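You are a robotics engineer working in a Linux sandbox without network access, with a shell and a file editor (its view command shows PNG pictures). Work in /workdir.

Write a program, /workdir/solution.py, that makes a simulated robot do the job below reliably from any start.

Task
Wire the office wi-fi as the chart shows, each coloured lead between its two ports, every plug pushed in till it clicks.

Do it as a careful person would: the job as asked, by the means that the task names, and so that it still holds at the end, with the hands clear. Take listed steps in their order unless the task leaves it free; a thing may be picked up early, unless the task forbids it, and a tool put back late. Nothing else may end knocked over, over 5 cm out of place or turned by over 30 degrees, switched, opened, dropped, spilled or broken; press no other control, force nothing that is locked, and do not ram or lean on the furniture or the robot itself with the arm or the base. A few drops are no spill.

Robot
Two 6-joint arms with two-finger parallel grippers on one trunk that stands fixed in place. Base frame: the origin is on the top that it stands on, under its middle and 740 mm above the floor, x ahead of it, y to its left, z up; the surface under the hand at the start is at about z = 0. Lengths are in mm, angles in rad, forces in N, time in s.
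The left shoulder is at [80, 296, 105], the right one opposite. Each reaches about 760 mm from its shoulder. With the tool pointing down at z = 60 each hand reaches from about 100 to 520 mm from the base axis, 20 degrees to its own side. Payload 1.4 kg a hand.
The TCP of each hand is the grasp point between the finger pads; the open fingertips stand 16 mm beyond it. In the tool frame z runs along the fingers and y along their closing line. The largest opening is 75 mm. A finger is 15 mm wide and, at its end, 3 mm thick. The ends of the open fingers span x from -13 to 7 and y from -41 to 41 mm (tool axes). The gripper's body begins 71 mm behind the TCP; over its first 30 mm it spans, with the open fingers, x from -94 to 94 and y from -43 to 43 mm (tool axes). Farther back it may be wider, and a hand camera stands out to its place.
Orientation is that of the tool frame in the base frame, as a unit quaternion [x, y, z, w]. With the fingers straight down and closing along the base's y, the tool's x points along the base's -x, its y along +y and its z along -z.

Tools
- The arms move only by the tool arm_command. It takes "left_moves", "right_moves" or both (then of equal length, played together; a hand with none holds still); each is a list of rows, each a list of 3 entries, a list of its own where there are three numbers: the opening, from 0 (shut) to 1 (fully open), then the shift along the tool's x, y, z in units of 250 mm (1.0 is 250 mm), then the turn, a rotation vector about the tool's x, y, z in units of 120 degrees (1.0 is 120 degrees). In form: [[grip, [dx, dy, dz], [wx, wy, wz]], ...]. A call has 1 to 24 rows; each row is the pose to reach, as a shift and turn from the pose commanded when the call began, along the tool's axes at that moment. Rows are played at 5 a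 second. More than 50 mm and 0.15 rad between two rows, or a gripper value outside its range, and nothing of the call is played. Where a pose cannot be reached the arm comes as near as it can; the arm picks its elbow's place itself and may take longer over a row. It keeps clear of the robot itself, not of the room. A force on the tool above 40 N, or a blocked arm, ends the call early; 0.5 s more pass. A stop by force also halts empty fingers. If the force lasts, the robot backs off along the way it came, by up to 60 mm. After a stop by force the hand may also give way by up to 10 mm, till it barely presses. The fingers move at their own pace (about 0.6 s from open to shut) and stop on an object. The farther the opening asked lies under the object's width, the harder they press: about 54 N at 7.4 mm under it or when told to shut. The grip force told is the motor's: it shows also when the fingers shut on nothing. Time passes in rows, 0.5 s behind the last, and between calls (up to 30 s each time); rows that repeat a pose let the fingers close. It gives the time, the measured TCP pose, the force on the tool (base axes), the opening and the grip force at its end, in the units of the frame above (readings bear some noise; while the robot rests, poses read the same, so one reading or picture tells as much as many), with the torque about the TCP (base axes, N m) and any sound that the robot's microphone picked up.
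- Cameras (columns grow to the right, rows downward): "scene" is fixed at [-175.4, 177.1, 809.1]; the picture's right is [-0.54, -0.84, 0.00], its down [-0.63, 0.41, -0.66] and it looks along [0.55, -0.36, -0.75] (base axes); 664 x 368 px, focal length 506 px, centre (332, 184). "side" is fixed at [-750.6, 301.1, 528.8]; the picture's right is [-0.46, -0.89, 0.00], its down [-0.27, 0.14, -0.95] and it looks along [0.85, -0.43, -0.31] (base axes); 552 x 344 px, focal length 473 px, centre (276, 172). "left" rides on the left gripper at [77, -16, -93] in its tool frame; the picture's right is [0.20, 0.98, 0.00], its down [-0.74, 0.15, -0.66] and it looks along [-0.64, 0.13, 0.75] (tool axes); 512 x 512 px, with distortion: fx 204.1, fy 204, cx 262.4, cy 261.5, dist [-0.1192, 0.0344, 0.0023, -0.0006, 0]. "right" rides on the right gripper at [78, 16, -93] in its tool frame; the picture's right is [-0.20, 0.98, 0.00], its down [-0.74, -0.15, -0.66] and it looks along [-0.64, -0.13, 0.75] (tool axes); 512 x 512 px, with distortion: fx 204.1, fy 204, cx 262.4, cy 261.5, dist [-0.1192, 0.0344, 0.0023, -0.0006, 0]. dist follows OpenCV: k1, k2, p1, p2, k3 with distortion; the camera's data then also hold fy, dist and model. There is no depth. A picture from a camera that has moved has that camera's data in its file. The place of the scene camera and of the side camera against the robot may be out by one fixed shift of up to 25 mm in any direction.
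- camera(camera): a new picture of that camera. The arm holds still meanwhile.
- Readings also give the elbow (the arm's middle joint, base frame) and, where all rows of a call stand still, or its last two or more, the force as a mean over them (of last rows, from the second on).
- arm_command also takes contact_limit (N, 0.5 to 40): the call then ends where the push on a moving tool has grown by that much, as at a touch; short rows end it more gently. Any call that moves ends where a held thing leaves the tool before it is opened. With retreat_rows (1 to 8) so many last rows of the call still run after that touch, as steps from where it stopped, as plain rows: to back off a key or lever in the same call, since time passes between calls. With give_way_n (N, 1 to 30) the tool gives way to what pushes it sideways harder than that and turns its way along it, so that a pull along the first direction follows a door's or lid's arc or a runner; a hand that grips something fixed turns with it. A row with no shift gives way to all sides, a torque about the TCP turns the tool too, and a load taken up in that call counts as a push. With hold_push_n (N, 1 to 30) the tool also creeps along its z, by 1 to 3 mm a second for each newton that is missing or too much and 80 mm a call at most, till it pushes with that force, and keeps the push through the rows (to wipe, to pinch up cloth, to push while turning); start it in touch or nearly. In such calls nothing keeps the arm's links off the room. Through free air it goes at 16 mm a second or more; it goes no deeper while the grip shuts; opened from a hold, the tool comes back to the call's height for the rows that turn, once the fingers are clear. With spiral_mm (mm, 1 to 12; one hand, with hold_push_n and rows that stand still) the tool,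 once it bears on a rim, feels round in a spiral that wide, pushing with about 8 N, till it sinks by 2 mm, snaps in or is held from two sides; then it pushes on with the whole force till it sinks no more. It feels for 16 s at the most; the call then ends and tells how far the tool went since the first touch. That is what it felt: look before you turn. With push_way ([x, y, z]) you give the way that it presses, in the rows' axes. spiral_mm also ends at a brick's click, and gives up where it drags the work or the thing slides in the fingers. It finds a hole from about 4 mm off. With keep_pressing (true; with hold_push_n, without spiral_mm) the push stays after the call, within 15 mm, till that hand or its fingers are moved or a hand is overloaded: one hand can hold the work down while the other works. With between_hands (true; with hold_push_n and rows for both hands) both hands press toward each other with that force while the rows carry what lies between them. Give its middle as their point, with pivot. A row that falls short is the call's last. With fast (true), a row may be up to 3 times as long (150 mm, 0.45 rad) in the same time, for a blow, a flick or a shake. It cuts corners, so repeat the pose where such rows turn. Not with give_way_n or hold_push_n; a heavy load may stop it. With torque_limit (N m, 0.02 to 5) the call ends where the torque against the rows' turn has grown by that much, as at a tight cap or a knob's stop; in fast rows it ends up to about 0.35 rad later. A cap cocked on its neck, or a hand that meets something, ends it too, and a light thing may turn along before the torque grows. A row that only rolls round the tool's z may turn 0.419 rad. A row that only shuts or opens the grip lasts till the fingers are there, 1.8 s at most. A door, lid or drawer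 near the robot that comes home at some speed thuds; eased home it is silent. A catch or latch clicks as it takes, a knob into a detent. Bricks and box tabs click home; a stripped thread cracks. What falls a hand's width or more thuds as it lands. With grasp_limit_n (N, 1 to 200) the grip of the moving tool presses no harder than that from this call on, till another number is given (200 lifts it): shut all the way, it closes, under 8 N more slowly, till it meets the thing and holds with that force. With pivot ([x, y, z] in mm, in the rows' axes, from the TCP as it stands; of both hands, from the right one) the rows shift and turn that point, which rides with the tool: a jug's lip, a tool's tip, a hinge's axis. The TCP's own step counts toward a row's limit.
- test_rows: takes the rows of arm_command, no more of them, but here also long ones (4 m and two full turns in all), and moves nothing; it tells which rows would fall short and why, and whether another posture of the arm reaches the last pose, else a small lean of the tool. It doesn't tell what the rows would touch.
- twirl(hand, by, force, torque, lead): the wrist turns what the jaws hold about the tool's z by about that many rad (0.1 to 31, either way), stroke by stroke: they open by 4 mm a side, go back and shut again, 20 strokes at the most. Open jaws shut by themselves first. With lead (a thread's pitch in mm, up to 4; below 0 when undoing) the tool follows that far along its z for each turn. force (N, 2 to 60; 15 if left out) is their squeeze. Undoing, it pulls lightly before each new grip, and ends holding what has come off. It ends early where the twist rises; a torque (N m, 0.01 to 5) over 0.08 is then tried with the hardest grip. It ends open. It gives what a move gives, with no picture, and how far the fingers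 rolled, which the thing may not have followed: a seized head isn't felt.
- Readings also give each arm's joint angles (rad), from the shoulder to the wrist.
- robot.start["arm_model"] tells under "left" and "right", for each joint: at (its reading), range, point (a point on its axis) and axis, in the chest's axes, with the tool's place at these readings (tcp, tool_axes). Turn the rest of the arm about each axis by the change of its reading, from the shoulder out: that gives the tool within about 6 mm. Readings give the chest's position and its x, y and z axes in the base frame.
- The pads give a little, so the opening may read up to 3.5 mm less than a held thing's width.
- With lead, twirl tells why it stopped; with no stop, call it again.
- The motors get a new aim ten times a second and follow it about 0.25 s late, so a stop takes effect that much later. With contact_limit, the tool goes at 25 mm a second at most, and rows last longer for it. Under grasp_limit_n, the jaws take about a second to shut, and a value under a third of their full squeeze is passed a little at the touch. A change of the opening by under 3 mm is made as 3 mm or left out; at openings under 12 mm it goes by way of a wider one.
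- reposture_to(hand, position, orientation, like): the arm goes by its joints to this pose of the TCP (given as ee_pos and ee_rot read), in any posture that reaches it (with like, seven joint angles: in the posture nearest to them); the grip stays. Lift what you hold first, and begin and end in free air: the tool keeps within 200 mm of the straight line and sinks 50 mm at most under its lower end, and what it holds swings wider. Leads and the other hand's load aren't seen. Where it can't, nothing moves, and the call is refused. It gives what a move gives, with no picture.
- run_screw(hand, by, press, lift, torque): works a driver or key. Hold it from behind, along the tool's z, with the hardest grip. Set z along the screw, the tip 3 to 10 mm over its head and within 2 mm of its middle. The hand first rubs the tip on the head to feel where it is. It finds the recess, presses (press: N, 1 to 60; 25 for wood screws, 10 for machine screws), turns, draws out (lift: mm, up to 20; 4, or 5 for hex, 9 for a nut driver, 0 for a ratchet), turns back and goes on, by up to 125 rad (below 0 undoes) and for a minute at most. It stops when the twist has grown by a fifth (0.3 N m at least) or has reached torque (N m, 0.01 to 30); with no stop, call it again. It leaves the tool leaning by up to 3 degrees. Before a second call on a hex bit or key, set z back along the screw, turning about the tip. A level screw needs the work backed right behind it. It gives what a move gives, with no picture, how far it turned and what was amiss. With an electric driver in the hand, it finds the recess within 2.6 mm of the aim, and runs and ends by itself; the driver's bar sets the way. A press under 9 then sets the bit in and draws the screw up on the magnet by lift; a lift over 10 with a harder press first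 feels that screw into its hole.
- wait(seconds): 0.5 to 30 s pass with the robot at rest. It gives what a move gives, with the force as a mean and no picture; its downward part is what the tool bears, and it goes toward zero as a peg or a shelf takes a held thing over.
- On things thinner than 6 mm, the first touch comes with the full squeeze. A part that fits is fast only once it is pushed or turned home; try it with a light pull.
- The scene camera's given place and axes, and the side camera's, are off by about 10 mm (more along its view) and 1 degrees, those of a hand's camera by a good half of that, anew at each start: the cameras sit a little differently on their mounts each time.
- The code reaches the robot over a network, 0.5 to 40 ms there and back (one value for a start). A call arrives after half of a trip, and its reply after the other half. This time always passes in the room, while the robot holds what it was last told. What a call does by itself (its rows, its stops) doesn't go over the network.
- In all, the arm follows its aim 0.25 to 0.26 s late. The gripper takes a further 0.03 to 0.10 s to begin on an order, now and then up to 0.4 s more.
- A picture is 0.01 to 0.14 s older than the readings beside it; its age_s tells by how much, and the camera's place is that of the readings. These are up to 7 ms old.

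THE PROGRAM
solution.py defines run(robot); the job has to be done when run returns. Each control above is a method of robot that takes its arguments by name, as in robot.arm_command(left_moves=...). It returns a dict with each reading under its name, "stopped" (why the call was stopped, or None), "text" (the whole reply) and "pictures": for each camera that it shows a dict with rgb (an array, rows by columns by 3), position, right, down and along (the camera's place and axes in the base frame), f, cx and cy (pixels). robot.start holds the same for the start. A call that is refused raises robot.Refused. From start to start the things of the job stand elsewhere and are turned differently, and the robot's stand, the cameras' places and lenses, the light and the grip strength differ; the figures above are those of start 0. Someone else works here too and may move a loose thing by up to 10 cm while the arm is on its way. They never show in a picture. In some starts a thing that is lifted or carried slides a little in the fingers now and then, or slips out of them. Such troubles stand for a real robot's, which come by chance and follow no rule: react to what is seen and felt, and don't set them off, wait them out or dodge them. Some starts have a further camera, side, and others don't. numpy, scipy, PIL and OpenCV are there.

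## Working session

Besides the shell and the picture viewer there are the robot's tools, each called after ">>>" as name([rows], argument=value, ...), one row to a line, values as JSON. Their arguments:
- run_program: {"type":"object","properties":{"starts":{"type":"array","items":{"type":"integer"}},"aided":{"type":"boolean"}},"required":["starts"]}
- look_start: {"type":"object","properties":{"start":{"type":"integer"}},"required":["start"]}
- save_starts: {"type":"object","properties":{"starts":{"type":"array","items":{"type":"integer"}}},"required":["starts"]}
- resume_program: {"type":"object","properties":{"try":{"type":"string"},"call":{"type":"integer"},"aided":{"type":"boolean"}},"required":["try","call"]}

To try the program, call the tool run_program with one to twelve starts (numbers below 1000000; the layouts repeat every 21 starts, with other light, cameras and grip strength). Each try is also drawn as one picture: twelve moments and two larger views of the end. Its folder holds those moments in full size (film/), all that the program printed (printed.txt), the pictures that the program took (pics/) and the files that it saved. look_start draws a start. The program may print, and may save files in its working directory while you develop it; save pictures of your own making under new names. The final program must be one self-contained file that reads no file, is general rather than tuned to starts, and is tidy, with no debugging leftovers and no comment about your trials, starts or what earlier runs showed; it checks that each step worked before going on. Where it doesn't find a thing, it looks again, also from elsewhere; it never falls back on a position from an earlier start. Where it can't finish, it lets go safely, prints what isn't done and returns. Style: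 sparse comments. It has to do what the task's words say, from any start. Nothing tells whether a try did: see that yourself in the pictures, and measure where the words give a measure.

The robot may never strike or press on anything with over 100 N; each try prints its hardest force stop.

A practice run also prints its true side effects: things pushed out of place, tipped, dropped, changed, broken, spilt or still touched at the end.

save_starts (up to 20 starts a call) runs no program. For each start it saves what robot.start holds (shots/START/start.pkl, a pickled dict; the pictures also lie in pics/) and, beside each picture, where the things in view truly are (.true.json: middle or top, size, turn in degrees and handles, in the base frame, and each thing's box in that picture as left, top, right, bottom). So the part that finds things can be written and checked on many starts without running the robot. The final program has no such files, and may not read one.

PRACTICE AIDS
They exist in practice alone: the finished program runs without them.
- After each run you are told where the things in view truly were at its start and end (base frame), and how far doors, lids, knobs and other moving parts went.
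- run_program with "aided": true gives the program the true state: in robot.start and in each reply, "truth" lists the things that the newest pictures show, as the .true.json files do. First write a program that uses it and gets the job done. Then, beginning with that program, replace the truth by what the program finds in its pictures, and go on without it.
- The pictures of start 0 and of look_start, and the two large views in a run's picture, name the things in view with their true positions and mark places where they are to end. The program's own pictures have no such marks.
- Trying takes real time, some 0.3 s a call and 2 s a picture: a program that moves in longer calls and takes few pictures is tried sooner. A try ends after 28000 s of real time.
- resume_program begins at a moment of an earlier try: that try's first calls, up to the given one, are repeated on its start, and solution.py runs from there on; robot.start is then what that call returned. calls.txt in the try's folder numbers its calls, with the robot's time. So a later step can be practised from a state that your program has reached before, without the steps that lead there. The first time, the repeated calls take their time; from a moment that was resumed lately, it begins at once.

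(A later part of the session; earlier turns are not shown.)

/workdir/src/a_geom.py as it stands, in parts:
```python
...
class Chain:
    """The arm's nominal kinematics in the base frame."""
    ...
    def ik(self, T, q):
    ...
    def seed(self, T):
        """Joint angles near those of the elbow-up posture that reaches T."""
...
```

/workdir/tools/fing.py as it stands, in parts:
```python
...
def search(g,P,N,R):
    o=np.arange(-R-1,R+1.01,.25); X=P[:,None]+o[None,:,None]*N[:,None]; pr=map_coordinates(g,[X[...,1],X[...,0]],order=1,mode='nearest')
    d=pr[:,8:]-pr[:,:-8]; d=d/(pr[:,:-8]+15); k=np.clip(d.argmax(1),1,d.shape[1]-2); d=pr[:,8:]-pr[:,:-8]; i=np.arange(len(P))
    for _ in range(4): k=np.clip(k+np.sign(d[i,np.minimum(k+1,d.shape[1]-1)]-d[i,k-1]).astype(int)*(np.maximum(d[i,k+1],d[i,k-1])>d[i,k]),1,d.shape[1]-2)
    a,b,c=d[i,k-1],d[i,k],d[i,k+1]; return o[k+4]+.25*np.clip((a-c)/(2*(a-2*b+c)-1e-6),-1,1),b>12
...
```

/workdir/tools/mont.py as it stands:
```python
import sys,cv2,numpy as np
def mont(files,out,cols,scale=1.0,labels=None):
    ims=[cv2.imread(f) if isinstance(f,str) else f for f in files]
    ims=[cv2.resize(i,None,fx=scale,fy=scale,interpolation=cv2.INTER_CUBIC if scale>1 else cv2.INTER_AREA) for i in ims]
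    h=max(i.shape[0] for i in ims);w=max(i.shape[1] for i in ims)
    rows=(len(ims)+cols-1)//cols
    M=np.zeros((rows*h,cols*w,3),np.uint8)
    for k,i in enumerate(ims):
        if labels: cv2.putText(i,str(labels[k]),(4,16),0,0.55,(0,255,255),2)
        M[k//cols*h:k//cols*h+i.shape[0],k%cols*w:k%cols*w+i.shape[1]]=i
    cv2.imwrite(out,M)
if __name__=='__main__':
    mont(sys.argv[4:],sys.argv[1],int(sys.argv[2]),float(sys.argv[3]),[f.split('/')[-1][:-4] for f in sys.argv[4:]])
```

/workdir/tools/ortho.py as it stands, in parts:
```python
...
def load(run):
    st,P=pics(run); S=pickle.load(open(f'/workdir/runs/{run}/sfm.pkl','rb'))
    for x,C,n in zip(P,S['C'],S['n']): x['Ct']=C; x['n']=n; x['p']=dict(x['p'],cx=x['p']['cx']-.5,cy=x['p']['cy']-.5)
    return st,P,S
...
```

>>> run_program(starts=[2], aided=true)

```text
start 2: the program ran to its end; ended at 4 s after 128 calls; force stops 0; side effects: none; picture: runs/012_start2/film.png
truly, at the start (base frame, mm): red lead middle [118.0, -159.0, 3.0]; red plug middle [188.0, -277.0, 6.0], turned -142.0 degrees; red plug middle [218.0, -254.0, 6.0], turned -142.0 degrees; yellow lead middle [182.0, -120.0, 3.0]; yellow plug middle [271.0, -199.0, 6.0], turned -122.0 degrees; yellow plug middle [291.0, -166.0, 6.0], turned -122.0 degrees; blue lead middle [465.0, -284.0, 3.0]; blue plug middle [376.0, -210.0, 6.0], turned 49.0 degrees; blue plug middle [401.0, -182.0, 6.0], turned 49.0 degrees; green lead middle [479.0, -460.0, 3.0]; green plug middle [367.0, -379.0, 6.0], turned 46.0 degrees; green plug middle [393.0, -352.0, 6.0], turned 46.0 degrees; wiring chart middle [505.0, 54.0, 163.0], turned -43.0 degrees
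truly, at the end (base frame, mm): red lead middle [118.0, -159.0, 3.0]; red plug middle [188.0, -277.0, 6.0], turned -142.0 degrees; red plug middle [218.0, -254.0, 6.0], turned -142.0 degrees; yellow lead middle [182.0, -120.0, 3.0]; yellow plug middle [271.0, -199.0, 6.0], turned -122.0 degrees; yellow plug middle [291.0, -166.0, 6.0], turned -122.0 degrees; blue lead middle [465.0, -284.0, 3.0]; blue plug middle [376.0, -210.0, 6.0], turned 49.0 degrees; blue plug middle [401.0, -182.0, 6.0], turned 49.0 degrees; green lead middle [479.0, -460.0, 3.0]; green plug middle [367.0, -379.0, 6.0], turned 46.0 degrees; green plug middle [393.0, -352.0, 6.0], turned 46.0 degrees; wiring chart middle [505.0, 54.0, 163.0], turned -43.0 degrees
```

```bash
cd /workdir; python - <<'E'
import pickle
out,ch=pickle.load(open('runs/012_start2/probe.pkl','rb'))
for k in (2,26,28): print(out[k][:4],out[k][-1][:1500],'\n')
E
```

```text
(25, 18, -15, -50) right hand would fall short: row 16 (row 16: the arm would meet the robot's body; short by 13.0 mm and 0.0 rad; no clear posture reaches the last pose from here; it does with the tool turned by [-0.087, 0.244, 0.052] rad about the base axes) 

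(25, 18, 33, -50) right hand would fall short: row 12, 13, 14, 15, 16 (row 12: the arm would meet the robot's body; short by 13.0 mm and 0.0 rad; no clear posture reaches the last pose from here) 

(25, 18, 33, 20) right hand would fall short: row 6, 7, 8, 9, 10, 11, 12, 13, 14, 15, 16 (row 6: the arm would meet the robot's body; short by 6.0 mm and 0.0 rad; no clear posture reaches the last pose from here) 
```

```bash
cd /workdir/tools; cat > t7.py <<'E'
from lib import *
import re
out,cd=pickle.load(open('/workdir/runs/012_start2/probe.pkl','rb'))
ch=Chain.__new__(Chain); ch.__dict__=cd
print(ch.points, ch.range)
rows={}
for az,z,lean,sw,rs,Ts,t in out:
    m=re.search(r'short: row ([\d, ]+) \(row \d+: ([^;)]*)',t)
    if m:
        k=int(m[1].split(',')[0])-1; why='B' if 'body' in m[2] else 'J'+''.join(re.findall(r'joint (\d)',m[2])) if 'joint' in m[2] else m[2][:12]
        s=f'{rs[k]}{why}'
        if why=='B' and az==25 and z==18 and sw<0:
            q=ch.ik(Ts[k],ch.seed(Ts[k])); print(lean,sw,rs[k],np.degrees(q).round() if q is not None else None)
    else: s='-'
    rows.setdefault((az,z,lean),[]).append(s)
for k,v in rows.items(): print(k,' '.join(f'{s:>7}' for s in v))
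E
python t7.py
```

```text
[[  59.8 -300.    64. ]
 [  79.8 -299.8  104.9]
 [ 198.4 -298.9  340.8]
 [ 450.2 -297.1  356.2]
 [ 487.  -296.8  280.8]
 [ 446.2 -297.   247. ]] [[-2.58  3.02]
 [-1.54  2.06]
 [ 0.03  3.05]
 [-1.54  1.54]
 [ 0.03  3.11]
 [-2.06  2.06]]
-15 -110 130 [-14. -26. 153.  57.  76.  71.]
-15 -80 118 [ -7. -16. 148.  58.  79.  47.]
-15 -50 70 [ -3. -19. 150.  63.  84.  22.]
-15 -20 94 [ 15.  -9. 143.  61.  87.  10.]
0 -110 130 [  5. -32. 152.  60.  90.  90.]
0 -80 118 [  6. -29. 151.  58.  90.  61.]
0 -50 94 [ 10. -31. 151.  59.  90.  35.]
0 -20 118 [ 20. -21. 146.  55.  90.  15.]
20 -110 130 [ 31. -25. 148.  66. 108. 118.]
20 -80 118 [ 33. -35. 152.  62. 110.  87.]
20 -50 118 [ 31. -41. 155.  55. 107.  55.]
20 -20 142 [ 27. -38. 154.  45.  97.  21.]
33 -80 118 [ 51. -28. 151.  67. 122. 109.]
33 -50 118 [ 51. -45. 157.  59. 122.  74.]
33 -20 202 [ 32. -33. 155.  27. 104.  23.]
(25, 18, -15)    130B    118B     70B     94B    130B    106B    118B    166B
(25, 18, 0)    130B    118B     94B    118B    154B    106B    118B    130B
(25, 18, 20)    130B    118B    118B    142B    190B    118B    118B    130B
(25, 18, 33)   250J6    118B    118B    202B    190B    118B    118B   250J6
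(25, 52, -15)    130B    118B     82B     70B    106B     94B    118B    130B
(25, 52, 0)    130B    118B    106B     82B    142B    106B    118B    130B
(25, 52, 20)    118B    130B    118B    142B    178B    118B    130B    130B
(25, 52, 33)   250J6    130B    130B    154B    202B    130B    130B   250J6
(25, 85, -15)    118B    106B     94B     70B     94B     94B    106B    130B
(25, 85, 0)    118B    106B     94B     70B    106B     94B    106B    118B
(25, 85, 20)    118B    118B    106B     70B    166B    106B    118B    118B
(25, 85, 33)   250J6    118B    118B    130B    190B    118B    118B   250J6
(60, 18, -15)    142B    118B     70B     94B
(60, 18, 0)    142B    130B     94B    118B
(60, 18, 20)    142B    154B    118B    142B
(60, 18, 33)   250J6    154B    130B    226B
(60, 52, -15)    130B    130B     82B     94B
(60, 52, 0)    130B    118B    106B     94B
(60, 52, 20)    130B    130B    118B    130B
(60, 52, 33)   250J6    130B    130B    154B
```

```bash
cd /workdir; wc -l src/*.py; cat src/a_geom.py src/b_cam.py
```

```text
  131 src/a_geom.py
  124 src/b_cam.py
  160 src/c_row.py
  161 src/d_calib.py
  249 src/e_plug.py
  266 src/f_arm.py
  149 src/g_grip.py
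  336 src/h_job.py
   17 src/y_probe.py
   29 src/z_dev.py
 1622 total
"""Wires the office wi-fi with the right arm and its hand camera.

Lengths are in mm. The desk frame has its origin under the middle of the router's front:
x runs along the row of boxes, y into their fronts, z up.
"""
from itertools import islice
from operator import itemgetter

import cv2
import numpy as np
from scipy.ndimage import map_coordinates
from scipy.spatial.transform import Rotation

inv = np.linalg.inv
norm = np.linalg.norm
first = itemgetter(0)


# ---------------------------------------------------------------- geometry

def rotm(v):
    return cv2.Rodrigues(np.asarray(v, float))[0]


def rotv(R):
    return Rotation.from_matrix(R).as_rotvec()


def frame(R=None, p=(0, 0, 0)):
    T = np.eye(4)
    if R is not None:
        T[:3, :3] = R
    T[:3, 3] = p
    return T


def shift(*p):
    return frame(None, p)


def se3(v):
    return frame(rotm(v[3:6]), v[:3])


def log6(T):
    return np.r_[T[:3, 3], rotv(T[:3, :3])]


def apply(T, P):
    return np.asarray(P, float) @ T[:3, :3].T + T[:3, 3]


def heading(p, yaw, pitch=0.0, roll=0.0):
    """A frame at p whose x points along yaw and pitch degrees below the level."""
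    return frame(Rotation.from_euler('ZYX', [yaw, pitch, roll], degrees=True).as_matrix(), p)


def tool_pose(p, yaw, lean):
    """Fingers down, leaning by so many degrees so that they point toward yaw."""
    return heading(p, yaw, 180.0 - lean)


def yaw_of(T):
    return np.degrees(np.arctan2(T[1, 0], T[0, 0]))


def wrap(a):
    return (a + 180.0) % 360.0 - 180.0


def between(A, B, u):
    return A @ se3(log6(inv(A) @ B) * u)


def cuboid(x0, x1, half_y, half_z):
    return np.array([[x, y, z] for x in (x0, x1) for y in (-half_y, half_y) for z in (-half_z, half_z)], float)


class Chain:
    """The arm's nominal kinematics in the base frame."""

    def __init__(self, start):
        model = start['arm_model']['right']
        chest = frame(np.array(start['chest axes']).T, start['chest position'])
        self.used = [i for i, a in enumerate(model['axis']) if norm(a) > 0.5]
        self.zero = np.array(model['at'])[self.used]
        self.range = np.array(model['range'])[self.used]
        self.points = apply(chest, np.array(model['point'])[self.used])
        axes = np.array(model['axis'])[self.used] @ chest[:3, :3].T
        self.axes = axes / norm(axes, axis=1)[:, None]
        self.tool = chest @ frame(Rotation.from_matrix(np.array(model['tool_axes']).T).as_matrix(), model['tcp'])

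    def links(self, q):
        A, points, axes = np.eye(4), np.empty((6, 3)), np.empty((6, 3))
        for i in range(6):
            points[i], axes[i] = A[:3, :3] @ self.points[i] + A[:3, 3], A[:3, :3] @ self.axes[i]
            R = rotm(self.axes[i] * (q[i] - self.zero[i]))
            A = A @ frame(R, self.points[i] - R @ self.points[i])
        return A @ self.tool, points, axes

    def fk(self, q):
        return self.links(q)[0]

    def ik(self, T, q):
        q = np.array(q, float)
        for _ in range(40):
            M, points, axes = self.links(q)
            e = np.r_[T[:3, 3] - M[:3, 3], 200 * rotv(T[:3, :3] @ M[:3, :3].T)]
            if norm(e) < 0.05:
                return q
            J = np.vstack([np.cross(axes, M[:3, 3] - points).T, 200 * axes.T])
            step = np.linalg.solve(J.T @ J + 25 * np.eye(6), J.T @ e)
            q += step * min(1.0, 0.5 / np.abs(step).max())
        return None

    def seed(self, T):
        """Joint angles near those of the elbow-up posture that reaches T."""
        def azimuth(p):
            return np.arctan2(*(p - self.points[0])[1::-1])

        q = self.zero.copy()
        q[0] += (azimuth(T[:3, 3]) - azimuth(self.tool[:3, 3])) * self.axes[0, 2]
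        turn = self.fk(q)[:3, :3].T @ T[:3, :3]
        spin = np.arctan2(turn[1, 0] - turn[0, 1], turn[0, 0] + turn[1, 1])
        q[5] += spin * np.sign(self.axes[5] @ self.tool[:3, 2])
        return q

    def margin(self, q):
        return np.minimum(q - self.range[:, 0], self.range[:, 1] - q).min()


# ---------------------------------------------------------------- camera and fingers

# Corners of a finger in the tool frame; y counts outward from its pad.
FINGER = np.array([[7.8, 24.6, -62.1], [6.0, 24.3, -51.0], [5.8, 7.5, -10.6], [5.6, 2.7, 16.5],
                   [5.5, 0, 16.5], [-6.9, 0, 16.7], [-37.4, 0, -23.3], [-80, 0, -62], [8, 0, -64]])
FINGER_EDGES = [(0, 1, 4), (1, 2, 14), (2, 3, 6), (3, 4, 1), (4, 5, 2), (5, 6, 16)]


def finger(side, width):
    return np.c_[FINGER[:, 0], side * (width / 2 + FINGER[:, 1]), FINGER[:, 2]]


class Lens:
    def __init__(self, picture):
        self.f = np.array([picture['f'], picture.get('fy', picture['f'])])
        self.c = np.array([picture['cx'], picture['cy']]) - 0.5
        self.dist = np.array(picture.get('dist', [0] * 5), float)
        self.h, self.w = picture['rgb'].shape[:2]
        K = np.array([[self.f[0], 0, self.c[0]], [0, self.f[1], self.c[1]], [0, 0, 1]])
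        grid = np.stack(np.meshgrid(np.arange(self.w), np.arange(self.h)), -1).astype(float)
        flat = cv2.undistortPointsIter(grid.reshape(-1, 1, 2), K, self.dist, None, None, (3, 30, 1e-6))
        self.rays = np.dstack([flat.reshape(self.h, self.w, 2), np.ones((self.h, self.w))])

    def project(self, P, C):
        c = (np.asarray(P, float) - C[:3, 3]) @ C[:3, :3]
        depth = np.maximum(c[..., 2], 0.2 * norm(c, axis=-1) + 1e-6)
        x, y = c[..., 0] / depth, c[..., 1] / depth
        k1, k2, p1, p2, k3 = self.dist
        r2 = x * x + y * y
        g = 1 + r2 * (k1 + r2 * (k2 + r2 * k3))
        return np.stack([x * g + 2 * p1 * x * y + p2 * (r2 + 2 * x * x),
                         y * g + p1 * (r2 + 2 * y * y) + 2 * p2 * x * y], -1) * self.f + self.c

    def inside(self, uv, border=0):
        return ((uv >= border) & (uv <= np.array([self.w, self.h]) - 1 - border)).all(-1)

    def outline(self, P, C):
        """The picture of a convex body, as a polygon."""
        c = (P - C[:3, 3]) @ C[:3, :3]
        order = cv2.convexHull((c[:, :2] / np.maximum(c[:, 2:], 1)).astype(np.float32), returnPoints=False)[:, 0]
        A, B = P[order], P[np.roll(order, -1)]
        u = np.linspace(0, 1, 5, endpoint=False)[None, :, None]
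        return self.project((A[:, None] * (1 - u) + B[:, None] * u).reshape(-1, 3), C)

    def fill(self, bodies, C):
        mask = np.zeros((self.h, self.w), np.uint8)
        for P in bodies:
            cv2.fillPoly(mask, [np.round(np.clip(self.outline(P, C), -2000, 2000) * 16).astype(np.int32)], 1, shift=4)
        return mask


def sample(image, uv):
    uv = uv.astype(np.float32)
    if not uv.size:
        return np.zeros(uv.shape[:-1])
    if uv.ndim == 2:
        return cv2.remap(image, uv[None, :, 0], uv[None, :, 1], cv2.INTER_LINEAR)[0]
    return cv2.remap(image, uv[..., 0], uv[..., 1], cv2.INTER_LINEAR)


def grow(mask, r):
    return cv2.dilate(mask.astype(np.uint8), cv2.getStructuringElement(cv2.MORPH_ELLIPSE, (2 * r + 1,) * 2))


def hand_mask(lens, mount, width):
    bodies = [finger(-1, width), finger(1, width), cuboid(-90, 10, 50 + width / 6, 12) - [0, 0, 75],
              cuboid(-80, -5, 36, 45) - [0, 0, 125]]
    return lens.fill(bodies, mount)


def find_edges(image, at, normals, reach):
    """Offsets along the normals of the steepest rise of the image, and the size of that rise."""
    steps = np.arange(-reach - 1, reach + 1.01, 0.25)
    X = at[:, None] + steps[None, :, None] * normals[:, None]
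    profile = map_coordinates(image, [X[..., 1], X[..., 0]], order=1, mode='nearest')
    rise = profile[:, 8:] - profile[:, :-8]
    k, i = np.clip(rise.argmax(1), 1, rise.shape[1] - 2), np.arange(len(at))
    a, b, c = rise[i, k - 1], rise[i, k], rise[i, k + 1]
    return steps[k + 4] + 0.25 * np.clip((a - c) / (2 * (a - 2 * b + c) - 1e-9), -1, 1), b


def jacobian(f, n, steps=(0.01, 0.01, 0.01, 1e-4, 1e-4, 1e-4)):
    f0 = f(np.zeros(n))
    return f0, np.stack([(f(np.eye(n)[i] * steps[i]) - f0) / steps[i] for i in range(n)], -1)


MOUNT_SPREAD = np.array([4.0, 4.0, 7.0, 0.008, 0.008, 0.008])


def fit_mount(lens, nominal, greys, width):
    """The camera's true place in the tool frame, from the fingers' outline; also its information matrix."""
    image = cv2.GaussianBlur(np.percentile(greys, 75, axis=0), (0, 0), 0.7)
    points, along = [], []
    for side in (-1, 1):
        Q = finger(side, width)
        for a, b, n in FINGER_EDGES[side < 0:]:
            points += [Q[a] + (Q[b] - Q[a]) * (k + 1) / (n + 1) for k in range(n)]
            along += [(Q[b] - Q[a]) * -side * 0.01] * n
    points, along = np.array(points), np.array(along)

    def outline(v):
        at = lens.project(points, nominal @ se3(v))
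        d = lens.project(points + along, nominal @ se3(v)) - at
        return at, np.c_[d[:, 1], -d[:, 0]] / norm(d, axis=1)[:, None]

    def contrast(v):
        at, normals = outline(v)
        return np.minimum(sample(soft, at + 2 * normals) - sample(soft, at - 2 * normals), 0.4).sum()

    soft = cv2.GaussianBlur(np.log(image + 15).astype(np.float32), (0, 0), 1.5)
    v = max((np.array([x, y, z, 0, 0, 0.0]) for x in range(-12, 13, 2) for y in range(-12, 13, 2)
             for z in range(-18, 19, 6)), key=contrast)
    for reach in (6, 4, 3, 2, 2, 2):
        at, normals = outline(v)
        offset, rise = find_edges(image, at, normals, reach)
        target = at + offset[:, None] * normals
        for _ in range(3):
            r, J = jacobian(lambda d: ((outline(v + d)[0] - target) * normals).sum(1), 6)
            w = (rise > 8) / ((0.15 * reach) ** 2 + r * r)
            H = J.T @ (J * w[:, None])
            v -= np.linalg.solve(H + np.diag(MOUNT_SPREAD ** -2), J.T @ (w * r) + v / MOUNT_SPREAD ** 2)
    return v, H / 2 + np.diag(MOUNT_SPREAD ** -2)
```

```bash
cd /workdir; cat src/e_plug.py
```

```text
# ---------------------------------------------------------------- plugs

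HALF_BODY = 13.0
BOOT_END = -25.0


def ring(x, r):
    a = np.arange(12) * np.pi / 6
    return np.c_[np.full(12, x), r * np.cos(a), r * np.sin(a)]


class Shape:
    """A plug in its own frame: the origin is the body's middle, x points to the tip, z is up when it is plugged in."""

    def __init__(self, barrel):
        self.barrel = barrel
        self.half_width, self.tip, bevel = (6.0, 23.0, 1.3) if barrel else (7.0, 26.0, 0.8)
        half = np.array([HALF_BODY, self.half_width, 6.0])
        self.body = np.vstack([cuboid(-1, 1, 1, 1) * (half - bevel * (1 - axis)) for axis in np.eye(3)])
        self.boot = np.vstack([ring(-HALF_BODY, 4.6), ring(BOOT_END, 2.7 if barrel else 3.0)])
        self.cord = np.vstack([ring(BOOT_END, 3.6), ring(BOOT_END - 14, 8.0)])
        self.nose = np.vstack([ring(HALF_BODY, 2.75), ring(self.tip, 2.75)]) if barrel else cuboid(HALF_BODY, self.tip, 5.85, 4)


SHAPES = {colour: Shape(colour == 'red') for colour in CHART}
TINT_RANGE = {'red': (0.0, 0.29), 'yellow': (0.08, 0.24), 'green': (-0.03, 0.14), 'blue': (-0.03, 0.2)}


def excess(rgb, colour):
    r, g, b = np.moveaxis(rgb, -1, 0)
    if colour == 'red':
        return r - g - np.abs(g - b)
    if colour == 'yellow':
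        return np.minimum(r, g) - b
    return g - np.maximum(r, b) if colour == 'green' else b - np.maximum(r, g)


def tint(view, colour):
    """How much of each pixel has a lead's colour, from 0 to 1."""
    if colour not in view.maps:
        rgb = cv2.GaussianBlur(view.rgb, (0, 0), 0.6)
        none, full = TINT_RANGE[colour]
        view.maps[colour] = np.clip((excess(rgb, colour) / (rgb.sum(2) + 20) - none) / (full - none), 0, 1)
    return view.maps[colour]


def foreign(view):
    """How unlike the desk's top each pixel is in hue, from 0 to 1."""
    if 'foreign' not in view.maps:
        rgb = cv2.GaussianBlur(view.rgb, (0, 0), 0.8)
        x, y = np.meshgrid(np.arange(-300, 380, 6), np.arange(-280, -10, 6))
        top = np.array([np.nanmedian(view.values(rgb[..., k], np.dstack([x, y, 0 * x]))) for k in range(3)])
        top = np.nan_to_num(top, nan=1.0)
        total = rgb.sum(2, keepdims=True)
        distance = norm(rgb - total * top / top.sum(), axis=2) / (total[..., 0] + 30)
        view.maps['foreign'] = np.clip((distance - 0.035) / 0.035, 0, 1).astype(np.float32)
    return view.maps['foreign']


def clutter(views, points, bodies=()):
    """How surely something lies at these points of the desk, other than the given bodies; nan where unseen."""
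    seen = [view.values(foreign(view), points, grow(view.lens.fill(bodies, view.C), 3)) for view in views]
    return np.fmin.reduce(seen)


class Patch:
    """The part of a picture round a plug, to be compared with drawings of that plug."""

    def __init__(self, view, colour, pose, border=10):
        self.view, self.colour, self.shape = view, colour, SHAPES[colour]
        lens = view.lens
        uv = lens.project(apply(pose, np.vstack([self.shape.body, self.shape.boot])), view.C)
        self.corner = np.maximum(uv.min(0).astype(int) - border, 0)
        x1, y1 = np.minimum(uv.max(0).astype(int) + border + 2, [lens.w, lens.h])
        self.usable = lens.inside(uv).mean() > 0.7 and min(x1 - self.corner[0], y1 - self.corner[1]) > 6
        if not self.usable:
            return
        region = np.s_[self.corner[1]:y1, self.corner[0]:x1]
        self.seen, self.clear = tint(view, colour)[region], 1.0 - grow(view.hidden[region], 1)
        for other in CHART:
            if other != colour:
                self.clear = self.clear * np.where(grow(tint(view, other)[region] > 0.6, 1), 0.15, 1)
        drawn = self.draw(pose)
        self.usable = (drawn * self.clear).sum() > 0.3 * drawn.sum() > 6

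    def paint(self, pose, parts):
        canvas = np.zeros(np.array(self.seen.shape) * 4, np.uint8)
        for points, value in parts:
            polygon = (self.view.lens.outline(apply(pose, points), self.view.C) - self.corner + 0.5) * 4 - 0.5
            cv2.fillPoly(canvas, [np.round(np.clip(polygon, -3000, 3000) * 16).astype(np.int32)], value, shift=4)
        return cv2.resize(canvas, self.seen.shape[::-1], interpolation=cv2.INTER_AREA).astype(np.float32) / 255

    def draw(self, pose, blur=1.0):
        parts = [(self.shape.body, 255), (self.shape.boot, 255)]
        if (inv(pose) @ self.view.C)[0, 3] > HALF_BODY:
            parts.append((self.shape.nose, 0))
        return cv2.GaussianBlur(self.paint(pose, parts), (0, 0), blur)

    def weights(self, pose, drawn, band):
        return grow(drawn > 0.5, band) * self.clear * ((self.paint(pose, [(self.shape.cord, 255)]) < 0.5) | (drawn > 0.9))

    def mismatch(self, pose):
        """The share of the plug's area that is wrong, in it or close round it."""
        drawn = self.draw(pose)
        w = self.weights(pose, drawn, max(2, round(np.sqrt(drawn.sum()) / 8)))
        error = np.maximum(np.abs(self.seen - drawn) - 0.2, 0) / 0.8
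        return (w * error * np.where(self.seen > drawn, 0.7, 1)).sum() / max((w * drawn).sum(), 1)

    def doubt(self, pose):
        """The mismatch, and more where no cord leaves the boot or no bare nose stands before the body."""
        view, own = self.view, tint(self.view, self.colour)
        body = view.lens.fill([apply(pose, self.shape.body)], view.C)
        back, across = np.meshgrid(np.arange(2, 18, 2.0), np.linspace(-1, 1, 11))
        tail = apply(pose, np.dstack([BOOT_END - back, across * (1.5 + 0.45 * back), -0.15 * back]))
        cord = np.minimum(1.5 * np.fmax.reduce(view.values(own, tail, body)), 1)
        tip = apply(pose, [(self.shape.tip - x, y, 1.5) for x in (2, 4, 6) for y in (-1.5, 0, 1.5)])
        nose = view.values(foreign(view), tip, body) * (1 - view.values(own, tip, body))
        return self.mismatch(pose) + 0.1 * (1 - np.nan_to_num(cord, nan=0.5).mean()) + 0.06 * (1 - np.nan_to_num(nose, nan=0.5).mean())


def fit_plug(patches, pose, expected, spread, blurs=(2.5, 2.5, 1.6, 1.6, 1.0, 1.0, 1.0)):
    """Refines a plug's pose; `expected` gives the pose that is likely (within `spread`) for a pose."""
    steps = (0.4, 0.4, 0.4, 0.04, 0.03, 0.03)
    for blur in blurs:
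        H = np.diag(spread ** -2.0)
        g = H @ log6(inv(expected(pose)) @ pose)
        for patch in patches:
            extra = np.sqrt(blur * blur - 0.99)
            seen = cv2.GaussianBlur(patch.seen * patch.clear, (0, 0), extra) / (cv2.GaussianBlur(patch.clear, (0, 0), extra) + 1e-3)
            drawn = patch.draw(pose, blur)
            J = np.stack([(patch.draw(pose @ se3(d), blur) - patch.draw(pose @ se3(-d), blur)).ravel() / (2 * d.sum())
                          for d in np.diag(steps)], -1)
            r = (drawn - seen).ravel()
            w = patch.weights(pose, drawn, round(2 * blur)).ravel() / (0.2 ** 2 + r * r)
            H, g = H + J.T @ (J * w[:, None]) / 2, g + J.T @ (w * r) / 2
        step = -np.linalg.solve(H, g)
        pose = pose @ se3(step * min(1.3, 4 / max(norm(step[:3]), 15 * norm(step[3:]), 1e-6)))
    return pose


LYING_SPREAD = np.array([30, 30, 1.2, 0.03, 0.06, 1.0])
LYING_Z = 6.1


def lying(pose):
    """The nearest pose flat on the desk."""
    return heading((*pose[:2, 3], LYING_Z), yaw_of(pose))


def find_plugs(view, colour):
    """The loose plugs of a colour that a picture shows on the desk: (doubt, pose), best first."""
    reach = min(2.6 * view.C[2, 3] + 60, 330)
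    x, y = np.meshgrid(view.C[0, 3] + np.arange(-reach, reach, 1.25), np.arange(min(view.C[1, 3] - reach, -50), 0, 1.25))
    flat = sample(np.clip(2 * tint(view, colour) - 0.5, 0, 1) * (1 - view.hidden), view.lens.project(np.dstack([x, y, 7 + 0 * x]), view.C))
    disc = cv2.getStructuringElement(cv2.MORPH_ELLIPSE, (11, 11)).astype(np.float32)
    solid = cv2.filter2D(flat, -1, disc / disc.sum())
    solid = (solid > 0.72) * (solid + 0.5 * cv2.GaussianBlur(flat, (0, 0), 7)) * (np.hypot(x - view.C[0, 3], y - view.C[1, 3]) < reach)
    found = []
    for _ in range(5):
        k = np.unravel_index(solid.argmax(), solid.shape)
        if solid[k] <= 0:
            break
        solid[np.hypot(x - x[k], y - y[k]) < 9] = 0
        starts = [heading((x[k], y[k], LYING_Z), yaw) @ shift(along, 0, 0) for yaw in range(0, 360, 20) for along in (-4, 4)]
        wide = Patch(view, colour, starts[0], round(32 * view.lens.f[0] / norm(starts[0][:3, 3] - view.C[:3, 3])))
        if not wide.usable:
            continue
        starts.sort(key=wide.mismatch)
        fits = []
        for pose in (starts[0], next(s for s in starts if abs(wrap(yaw_of(s) - yaw_of(starts[0]))) > 130)):
            patch = Patch(view, colour, pose, 14)
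            if patch.usable:
                pose = fit_plug([patch], pose, lying, LYING_SPREAD * [1, 1, 0.3, 0.3, 0.3, 1], (3.5, 2.5, 2.5, 1.6, 1.6))
                pose = fit_plug([patch], pose, lying, LYING_SPREAD, (1.0, 1.0, 1.0))
                fits.append((patch.doubt(pose), pose))
        doubt, pose = min(fits, key=first, default=(1, None))
        if doubt < 0.24 and all(norm(pose[:2, 3] - other[:2, 3]) > 10 for _, other in found):
            found.append((doubt, pose))
            local = apply(inv(pose), np.dstack([x, y, 6 + 0 * x]))
            solid[(np.abs(local[..., 0] + 4) < 24) & (np.abs(local[..., 1]) < 9)] = 0
    return sorted(found, key=first)[:2]


def rim(points, eye, spacing=1.6):
    """Points along the outline of a convex body as seen from the eye, and the outline's direction there."""
    ahead = points.mean(0) - eye
    right = np.cross(ahead, np.eye(3)[np.abs(ahead).argmin()])
    c = (points - eye) @ np.array([right, np.cross(ahead, right), ahead]).T
    corners = points[cv2.convexHull((c[:, :2] / c[:, 2:]).astype(np.float32), returnPoints=False)[:, 0]]
    at, along = [np.zeros((0, 3))], [np.zeros((0, 3))]
    for a, b in zip(corners, np.roll(corners, -1, 0)):
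        n = int(norm(b - a) / spacing)
        if n > 2:
            at.append(a + (b - a) * np.linspace(0, 1, n + 1)[1:-1, None])
            along.append(np.tile((b - a) / norm(b - a), (n - 1, 1)))
    return np.vstack(at), np.vstack(along)


def plug_edges(view, colour, pose, reach):
    """Points on a plug's outline, the pixels where its colour ends near them, the inward normals and weights."""
    lens, C, shape, eye = view.lens, view.C, SHAPES[colour], (inv(pose) @ view.C)[:3, 3]
    covered = grow(view.hidden | np.any([tint(view, other) > 0.6 for other in CHART if other != colour], 0), 1)
    parts = []
    for part, others in ((shape.body, [shape.boot, shape.cord] + [shape.nose] * int(eye[0] > HALF_BODY)), (shape.boot, [shape.body])):
        points, along = rim(part, eye)
        at = lens.project(apply(pose, points), C)
        d = lens.project(apply(pose, points + 0.1 * along), C) - at
        normals = np.c_[-d[:, 1], d[:, 0]] / norm(d, axis=1)[:, None]
        normals *= np.sign(((lens.project(apply(pose, part.mean(0)), C) - at) * normals).sum(1))[:, None]
        blind = covered | lens.fill([apply(pose, p) for p in others], C)
        free = lens.inside(at, 6) & (sample(blind, at - 2 * normals) == 0) & (sample(blind, at) == 0)
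        parts.append((points[free], at[free], normals[free]))
    points, at, normals = map(np.vstack, zip(*parts))
    image = cv2.GaussianBlur(excess(view.rgb, colour), (0, 0), 0.7)
    offset, rise = find_edges(image, at, normals, reach)
    at = at + offset[:, None] * normals
    alone = sample(image, at - 2.5 * normals) < 0.4 * sample(image, at + 2.5 * normals)
    return points, at, normals, np.clip(rise / 12, 0, 1) ** 2 * alone * (np.abs(offset) < reach - 0.3)


def trace_plug(views, colour, pose):
    """Fits a lying plug to its edges. Each picture may be shifted a little, and all edges blurred in or out."""
    n = 7 + 2 * len(views)
    prior, extra = np.r_[30, 30, 2.0, 0.04, 0.2, 1.0, 0.3, [0.7] * (n - 7)] ** -2.0, np.zeros(n - 6)
    for reach in (3, 2, 2):
        edges = [plug_edges(view, colour, pose, reach) for view in views]
        for _ in range(3):
            H, g = np.diag(prior), prior * np.r_[log6(inv(lying(pose)) @ pose), extra]
            for k, (view, (points, at, normals, weight)) in enumerate(zip(views, edges)):
                J = np.zeros((len(points), n))
                r, J[:, :6] = jacobian(lambda v: ((view.lens.project(apply(pose @ se3(v), points), view.C) - at) * normals).sum(1), 6)
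                J[:, 6], J[:, 7 + 2 * k:9 + 2 * k] = 1, normals
                r = r + J[:, 6:] @ extra
                w = weight / (0.35 ** 2 + r * r) / 2
                H, g = H + J.T @ (J * w[:, None]), g + J.T @ (w * r)
            step = -np.linalg.solve(H, g)
            pose, extra = pose @ se3(step[:6]), extra + step[6:]
    return pose


def refit(views, colour, pose):
    """A lying plug's pose from several pictures, and its doubt in the last of them."""
    patches = [Patch(view, colour, pose, 12) for view in views]
    if not patches[-1].usable:
        return pose, 1.0
    patches = [patch for patch in patches if patch.usable]
    pose = fit_plug(patches, pose, lying, LYING_SPREAD)
    doubt = patches[-1].doubt(pose)
    return pose if doubt > 0.5 else trace_plug([patch.view for patch in patches], colour, pose), doubt
```

```bash
cd /workdir; cat src/f_arm.py
```

```text
# ---------------------------------------------------------------- the arm

FULL_OPENING, VIEWING_OPENING = 75.0, 60.0


def pose_of(v):
    """The tool's pose for (x, y, z, yaw, lean, tilt); tilt rolls it about the level line that it leans along."""
    return heading(v[:3], v[3], 0, v[5]) @ heading((0, 0, 0), 0, 180.0 - v[4])


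def numbers_of(T):
    closing = T[:3, 1]
    lean = np.degrees(np.arctan2(-T[2, 0], -T[2, 2]))
    return np.r_[T[:3, 3], np.degrees(np.arctan2(-closing[0], closing[1])), lean, np.degrees(np.arcsin(closing[2]))]


class Setback(Exception):
    """A step that didn't work out."""


class Arm:
    """Plays paths on the right arm, and keeps track of its command and of the play in its joints."""

    def __init__(self, robot):
        self.robot, self.chain, self.lens = robot, Chain(robot.start), Lens(robot.start['pictures']['right'])
        self.slack, self.opening, self.heard = np.zeros(6), FULL_OPENING, ''
        self.read(robot.start)
        self.aim = self.pose

    def read(self, reply):
        self.pose = frame(Rotation.from_quat(reply['right_ee_rot']).as_matrix(), reply['right_ee_pos'])
        self.joints, self.width = list(reply['right_joint angles']), reply['right_width']
        self.q = np.array(self.joints)[self.chain.used]

    def play(self, path, opening=None):
        """Moves through poses as the arm reads them; true if it got to the end."""
        self.opening, self.heard = self.opening if opening is None else opening, ''
        for begin in range(0, len(path), 24):
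            part = path[begin:begin + 24]
            steps = [log6(inv(self.aim) @ T) for T in part]
            rows = [[self.opening / FULL_OPENING, (d[:3] / 250).tolist(), (d[3:] / np.radians(120)).tolist()] for d in steps]
            try:
                reply = self.robot.arm_command(right_moves=rows)
            except self.robot.Refused as refusal:
                raise Setback(f'a move was refused: {refusal}')
            before = self.q
            self.read(reply)
            self.heard += ' '.join(line for line in reply['text'].splitlines() if 'heard' in line)
            arrived = not reply['stopped'] and 'out of reach' not in reply['text']
            earlier = self.chain.ik(part[-3], self.q) if arrived and len(part) > 3 else None
            for q in [self.q] if earlier is None else [earlier, self.q]:
                self.slack = np.clip(self.slack + (q - before) / (2 * PLAY + 0.001), -1, 1)
                before = q
            self.aim = part[-1]
            if not arrived:
                self.regain()
                return False
        return True

    def regain(self):
        """After a stop the command isn't known exactly; this sets it to where the arm stands."""
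        self.aim = self.pose
        try:
            self.read(self.robot.reposture_to(hand='right', position=self.aim[:3, 3].tolist(), like=self.joints,
                                              orientation=Rotation.from_matrix(self.aim[:3, :3]).as_quat().tolist()))
        except self.robot.Refused as refusal:
            note('REFUSED', refusal)  #D
            pass

    def rows(self, poses, step=40.0):
        """A path through these poses in steps that the arm takes."""
        path = [self.aim]
        for T in poses:
            start, d = path[-1], log6(inv(path[-1]) @ T)
            n = int(np.ceil(max(norm(d[:3]) / step, norm(d[3:]) / 0.14, 1e-3)))
            path += [start @ se3(d * k / n) for k in range(1, n + 1)]
        return path[1:]

    def joint_line(self, a, b, step):
        marks = [self.chain.fk(a + (b - a) * u) for u in np.linspace(0, 1, 6)]
        steps = [log6(inv(A) @ B) for A, B in zip(marks, marks[1:])]
        n = int(np.ceil(5 * max(max(norm(d[:3]) / step, norm(d[3:]) / 0.135) for d in steps) - 0.01))
        return [a + (b - a) * k / n for k in range(1, n + 1)]

    def aimed_joints(self):
        q = self.chain.ik(self.aim, self.q)
        return self.q if q is None else q

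    def picture(self):
        return View(self.lens, self.robot.camera(camera='right')['pictures']['right'], self.q, self.slack, self.width)


# Where the arm looks for the row of boxes: x, y, z, yaw and lean in the base frame.
SURVEY = [(445, -346, 150, 45, 35), (325, -311, 160, 20, 15), (304, -191, 130, 70, 35), (212, -184, 160, 45, 10), (184, -71, 140, 40, 35)]


def survey(arm):
    """Looks along the desk until the row of boxes is found; the calibration, or None."""
    def go(v):
        T = tool_pose(v[:3], *v[3:])
        q = arm.chain.ik(T, arm.chain.seed(T))
        if q is not None:
            arm.play(arm.rows(map(arm.chain.fk, arm.joint_line(arm.aimed_joints(), q, 40)), 48))

    go((330, -300, 170, 10, 20))
    for change in ((0, 0, 0, 0, 0), (-25, -25, 0, 10, 5), (10, 10, 25, -12, 0)):
        views, mounts = [], []
        for v in SURVEY:
            go(np.add(v, change))
            views.append(arm.picture())
            mounts.append(inv(arm.pose) @ views[-1].read)
        nominal = mounts[0] @ se3(np.mean([log6(inv(mounts[0]) @ M) for M in mounts], 0))
        calibration = Calibration(arm.chain, arm.lens, nominal)
        if calibration.acquire(views):
            return calibration
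        go((270, -240, 190, 40, 15))
    return None


# ---------------------------------------------------------------- moving over the desk

# Balls (x, y, z, radius) round the gripper's body, the wrist and the camera, in the tool frame.
HAND_BALLS = np.array([(x, y, -86, 17) for x in (-78, -42, -6) for y in (-28, 0, 28)]
                      + [(-44, 0, -125, 40), (-44, 0, -170, 40), (25, 10, -112, 18), (55, 14, -112, 18), (77, 16, -93, 19)], float)
FINGER_POINTS = np.vstack([np.linspace(a, b, n) for a, b, n in (
    (FINGER[3], FINGER[2], 3), (FINGER[2], FINGER[1], 9), (FINGER[5], FINGER[6], 7), (FINGER[0], (-70, 24.6, -62), 4),
    (FINGER[6], (-70, 24.6, -62), 7))])
# Upright cylinders (x, y, radius, top) in the base frame: the mast's foot and the arm's own.
POSTS = np.array([(0, 0, 50, 42), (0, 0, 40, 70), (0, 0, 27, 100), (-10, 0, 24, 140), (-30, 0, 28, 200), (60, -300, 60, 160)], float)
ANTENNAS, CHART_STAND = (140, 40, 0, 260, 100, 165), (-330, 110, 0, 330, 400, 340)
JOINT_GIVE = 1 / np.array([80, 80, 80, 10, 10, 10])
CENTRED = np.zeros(6)


class Hand:
    """Moves the hand in the desk frame, clear of what stands there."""

    def __init__(self, arm, calibration):
        self.arm, self.chain, self.calibration = arm, arm.chain, calibration
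        self.blocks = [(x - half, 0, 0, x + half, depth, BOX_HEIGHT) for x, half, depth in BOXES] + [ANTENNAS, CHART_STAND]
        self.load, self.residue = np.zeros((0, 3)), np.zeros(3)

    @property
    def pose(self):
        return shift(*self.residue) @ self.calibration.correction(self.arm.q, self.arm.slack) @ self.arm.pose

    @property
    def base(self):
        return se3(self.calibration.theta) @ self.calibration.base

    def azimuth(self, p):
        d = np.asarray(p)[..., :2] - apply(self.base, self.chain.points[0])[:2]
        return np.degrees(np.arctan2(d[..., 1], d[..., 0]))

    def place(self, q):
        return shift(*self.residue) @ self.calibration.correction(q, CENTRED) @ self.chain.fk(q)

    def solve(self, T, margin=0.05):
        """The joint angles that bring the tool to T, or None."""
        q = self.chain.seed(inv(self.base) @ T)
        for allowance in (0.15, 0.0):
            q = self.chain.ik(self.chain.fk(q) @ inv(self.place(q)) @ T, q)
            if q is None or self.chain.margin(q) < margin - allowance:
                return None
        return q

    def needed(self, T):
        q = self.solve(T, -0.02)
        if q is None:
            raise Setback('a pose is out of reach')
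        return q

    def post_clearance(self, T):
        P = apply(inv(self.base) @ T, HAND_BALLS[:, :3])[:, None]
        out = np.stack([norm(P[..., :2] - POSTS[:, :2], axis=2) - POSTS[:, 2], P[..., 2] - POSTS[:, 3]])
        return (norm(np.maximum(out, 0), axis=0) + np.minimum(out.max(0), 0) - HAND_BALLS[:, 3:]).min()

    def clearance(self, T, opening):
        fingers = np.vstack([FINGER_POINTS * [1, side, 1] + [0, side * opening / 2, 0] for side in (-1, 1)] + [self.load])
        P = apply(T, np.vstack([HAND_BALLS[:, :3], fingers]))
        radius, blocks = np.r_[HAND_BALLS[:, 3], np.zeros(len(fingers))], np.array(self.blocks, float)
        out = np.maximum(blocks[:, :3] - P[:, None], P[:, None] - blocks[:, 3:])
        gaps = (norm(np.maximum(out, 0), axis=2) + np.minimum(out.max(2), 0)).min(1) - radius
        return min(gaps.min(), (P[:, 2] - radius)[radius > 0].min(), self.post_clearance(T))

    def fits(self, T, opening, room, margin=0.05):
        return self.clearance(T, opening) >= room and self.solve(T, margin) is not None

    def raised(self, q, height):
        T = self.place(q)
        if T[2, 3] > height - 2:
            return q
        up = self.solve(shift(0, 0, height - T[2, 3]) @ T, min(0.02, self.chain.margin(q) - 0.01))
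        if up is not None:
            return up
        M, points, axes = self.chain.links(q)
        return q + np.eye(6)[1] * (height - T[2, 3]) / np.cross(axes[1], M[:3, 3] - points[1])[2]

    def routes(self, start, goal, floor, step):
        middle = (self.place(start)[:3, 3] + self.place(goal)[:3, 3]) / 2
        for height in floor + np.array([0, 25, 55, 95]):
            a, b = self.raised(start, height), self.raised(goal, height)
            via = self.solve(tool_pose((np.clip(middle[0], -170, 170), -100, height + 5), 80, 25))
            for knots in [[a, b]] + [[a, via, b]] * (via is not None):
                across = [q for u, v in zip(knots, knots[1:]) for q in self.arm.joint_line(u, v, step)]
                if all(self.place(q)[2, 3] > floor - 12 for q in across):
                    yield self.arm.joint_line(start, a, 20) + across + self.arm.joint_line(b, goal, 20)

    def travel(self, T, opening=None, floor=70):
        """Goes to T, at least `floor` high on the way."""
        start, goal = self.arm.aimed_joints(), self.needed(T)
        widths = {self.arm.width, self.arm.opening if opening is None else opening}

        def room(q):
            return min(self.clearance(self.place(q), width) for width in widths)

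        if room(goal) < 0:
            raise Setback('no room for the hand')
        wanted, step, tried = min(12, room(start), room(goal)) - 2, 25 if len(self.load) else 40, []
        for path in self.routes(start, goal, floor, step):
            tried.append((min(map(room, path), default=wanted) - wanted, path))
            if tried[-1][0] >= 0:
                break
        spare, path = max(tried, key=first, default=(-99, None))
        note('  travel', numbers_of(T), 'routes', len(tried), 'wanted', round(wanted, 1), 'spare', round(spare, 1))  #D
        if spare < -6:
            raise Setback('no free way')
        self.residue = np.zeros(3)
        if not self.arm.play(self.arm.rows(map(self.chain.fk, path or [goal]), 48), opening):
            raise Setback('the arm was stopped on its way')
        if norm(self.arm.pose[:3, 3] - self.arm.aim[:3, 3]) > 7:
            note('  OFF', log6(inv(self.arm.aim) @ self.arm.pose))  #D

    def move(self, *poses, step=12.0, opening=None):
        """Goes through the poses in straight lines."""
        if not self.arm.play(self.arm.rows([self.chain.fk(self.needed(T)) for T in poses], step), opening):
            raise Setback('the arm was stopped')

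    def reach(self, T, *before):
        """Goes to T and makes up for what the joints' friction holds back; how far off it stays."""
        self.move(*before, T, step=8)
        extra = np.zeros(3)
        for _ in range(2):
            miss = self.pose[:3, 3] - T[:3, 3]
            if not 1.3 < norm(miss) < 7:
                break
            extra = np.clip(extra - miss, -4, 4)
            self.move(shift(*extra) @ T)
        return norm(self.pose[:3, 3] - T[:3, 3])

    def grip(self, opening):
        self.arm.play([self.arm.aim] * 2, opening)

    def pushing(self, T, point, force):
        """The command that keeps the tool at T while it pushes with this force at that point."""
        q = self.needed(T)
        M, points, axes = self.chain.links(q)
        back = M @ inv(T)
        torque = np.cross(axes, apply(back, point) - points) @ (back[:3, :3] @ force) / 1000
        return self.chain.fk(q + torque * (JOINT_GIVE + self.calibration.theta[SAG]))

    def look(self, bodies):
        view = self.arm.picture()
        self.calibration.add(view, bodies)
        self.residue = self.residue + 0.8 * (view.tool[:3, 3] - self.pose[:3, 3])
        return view
```

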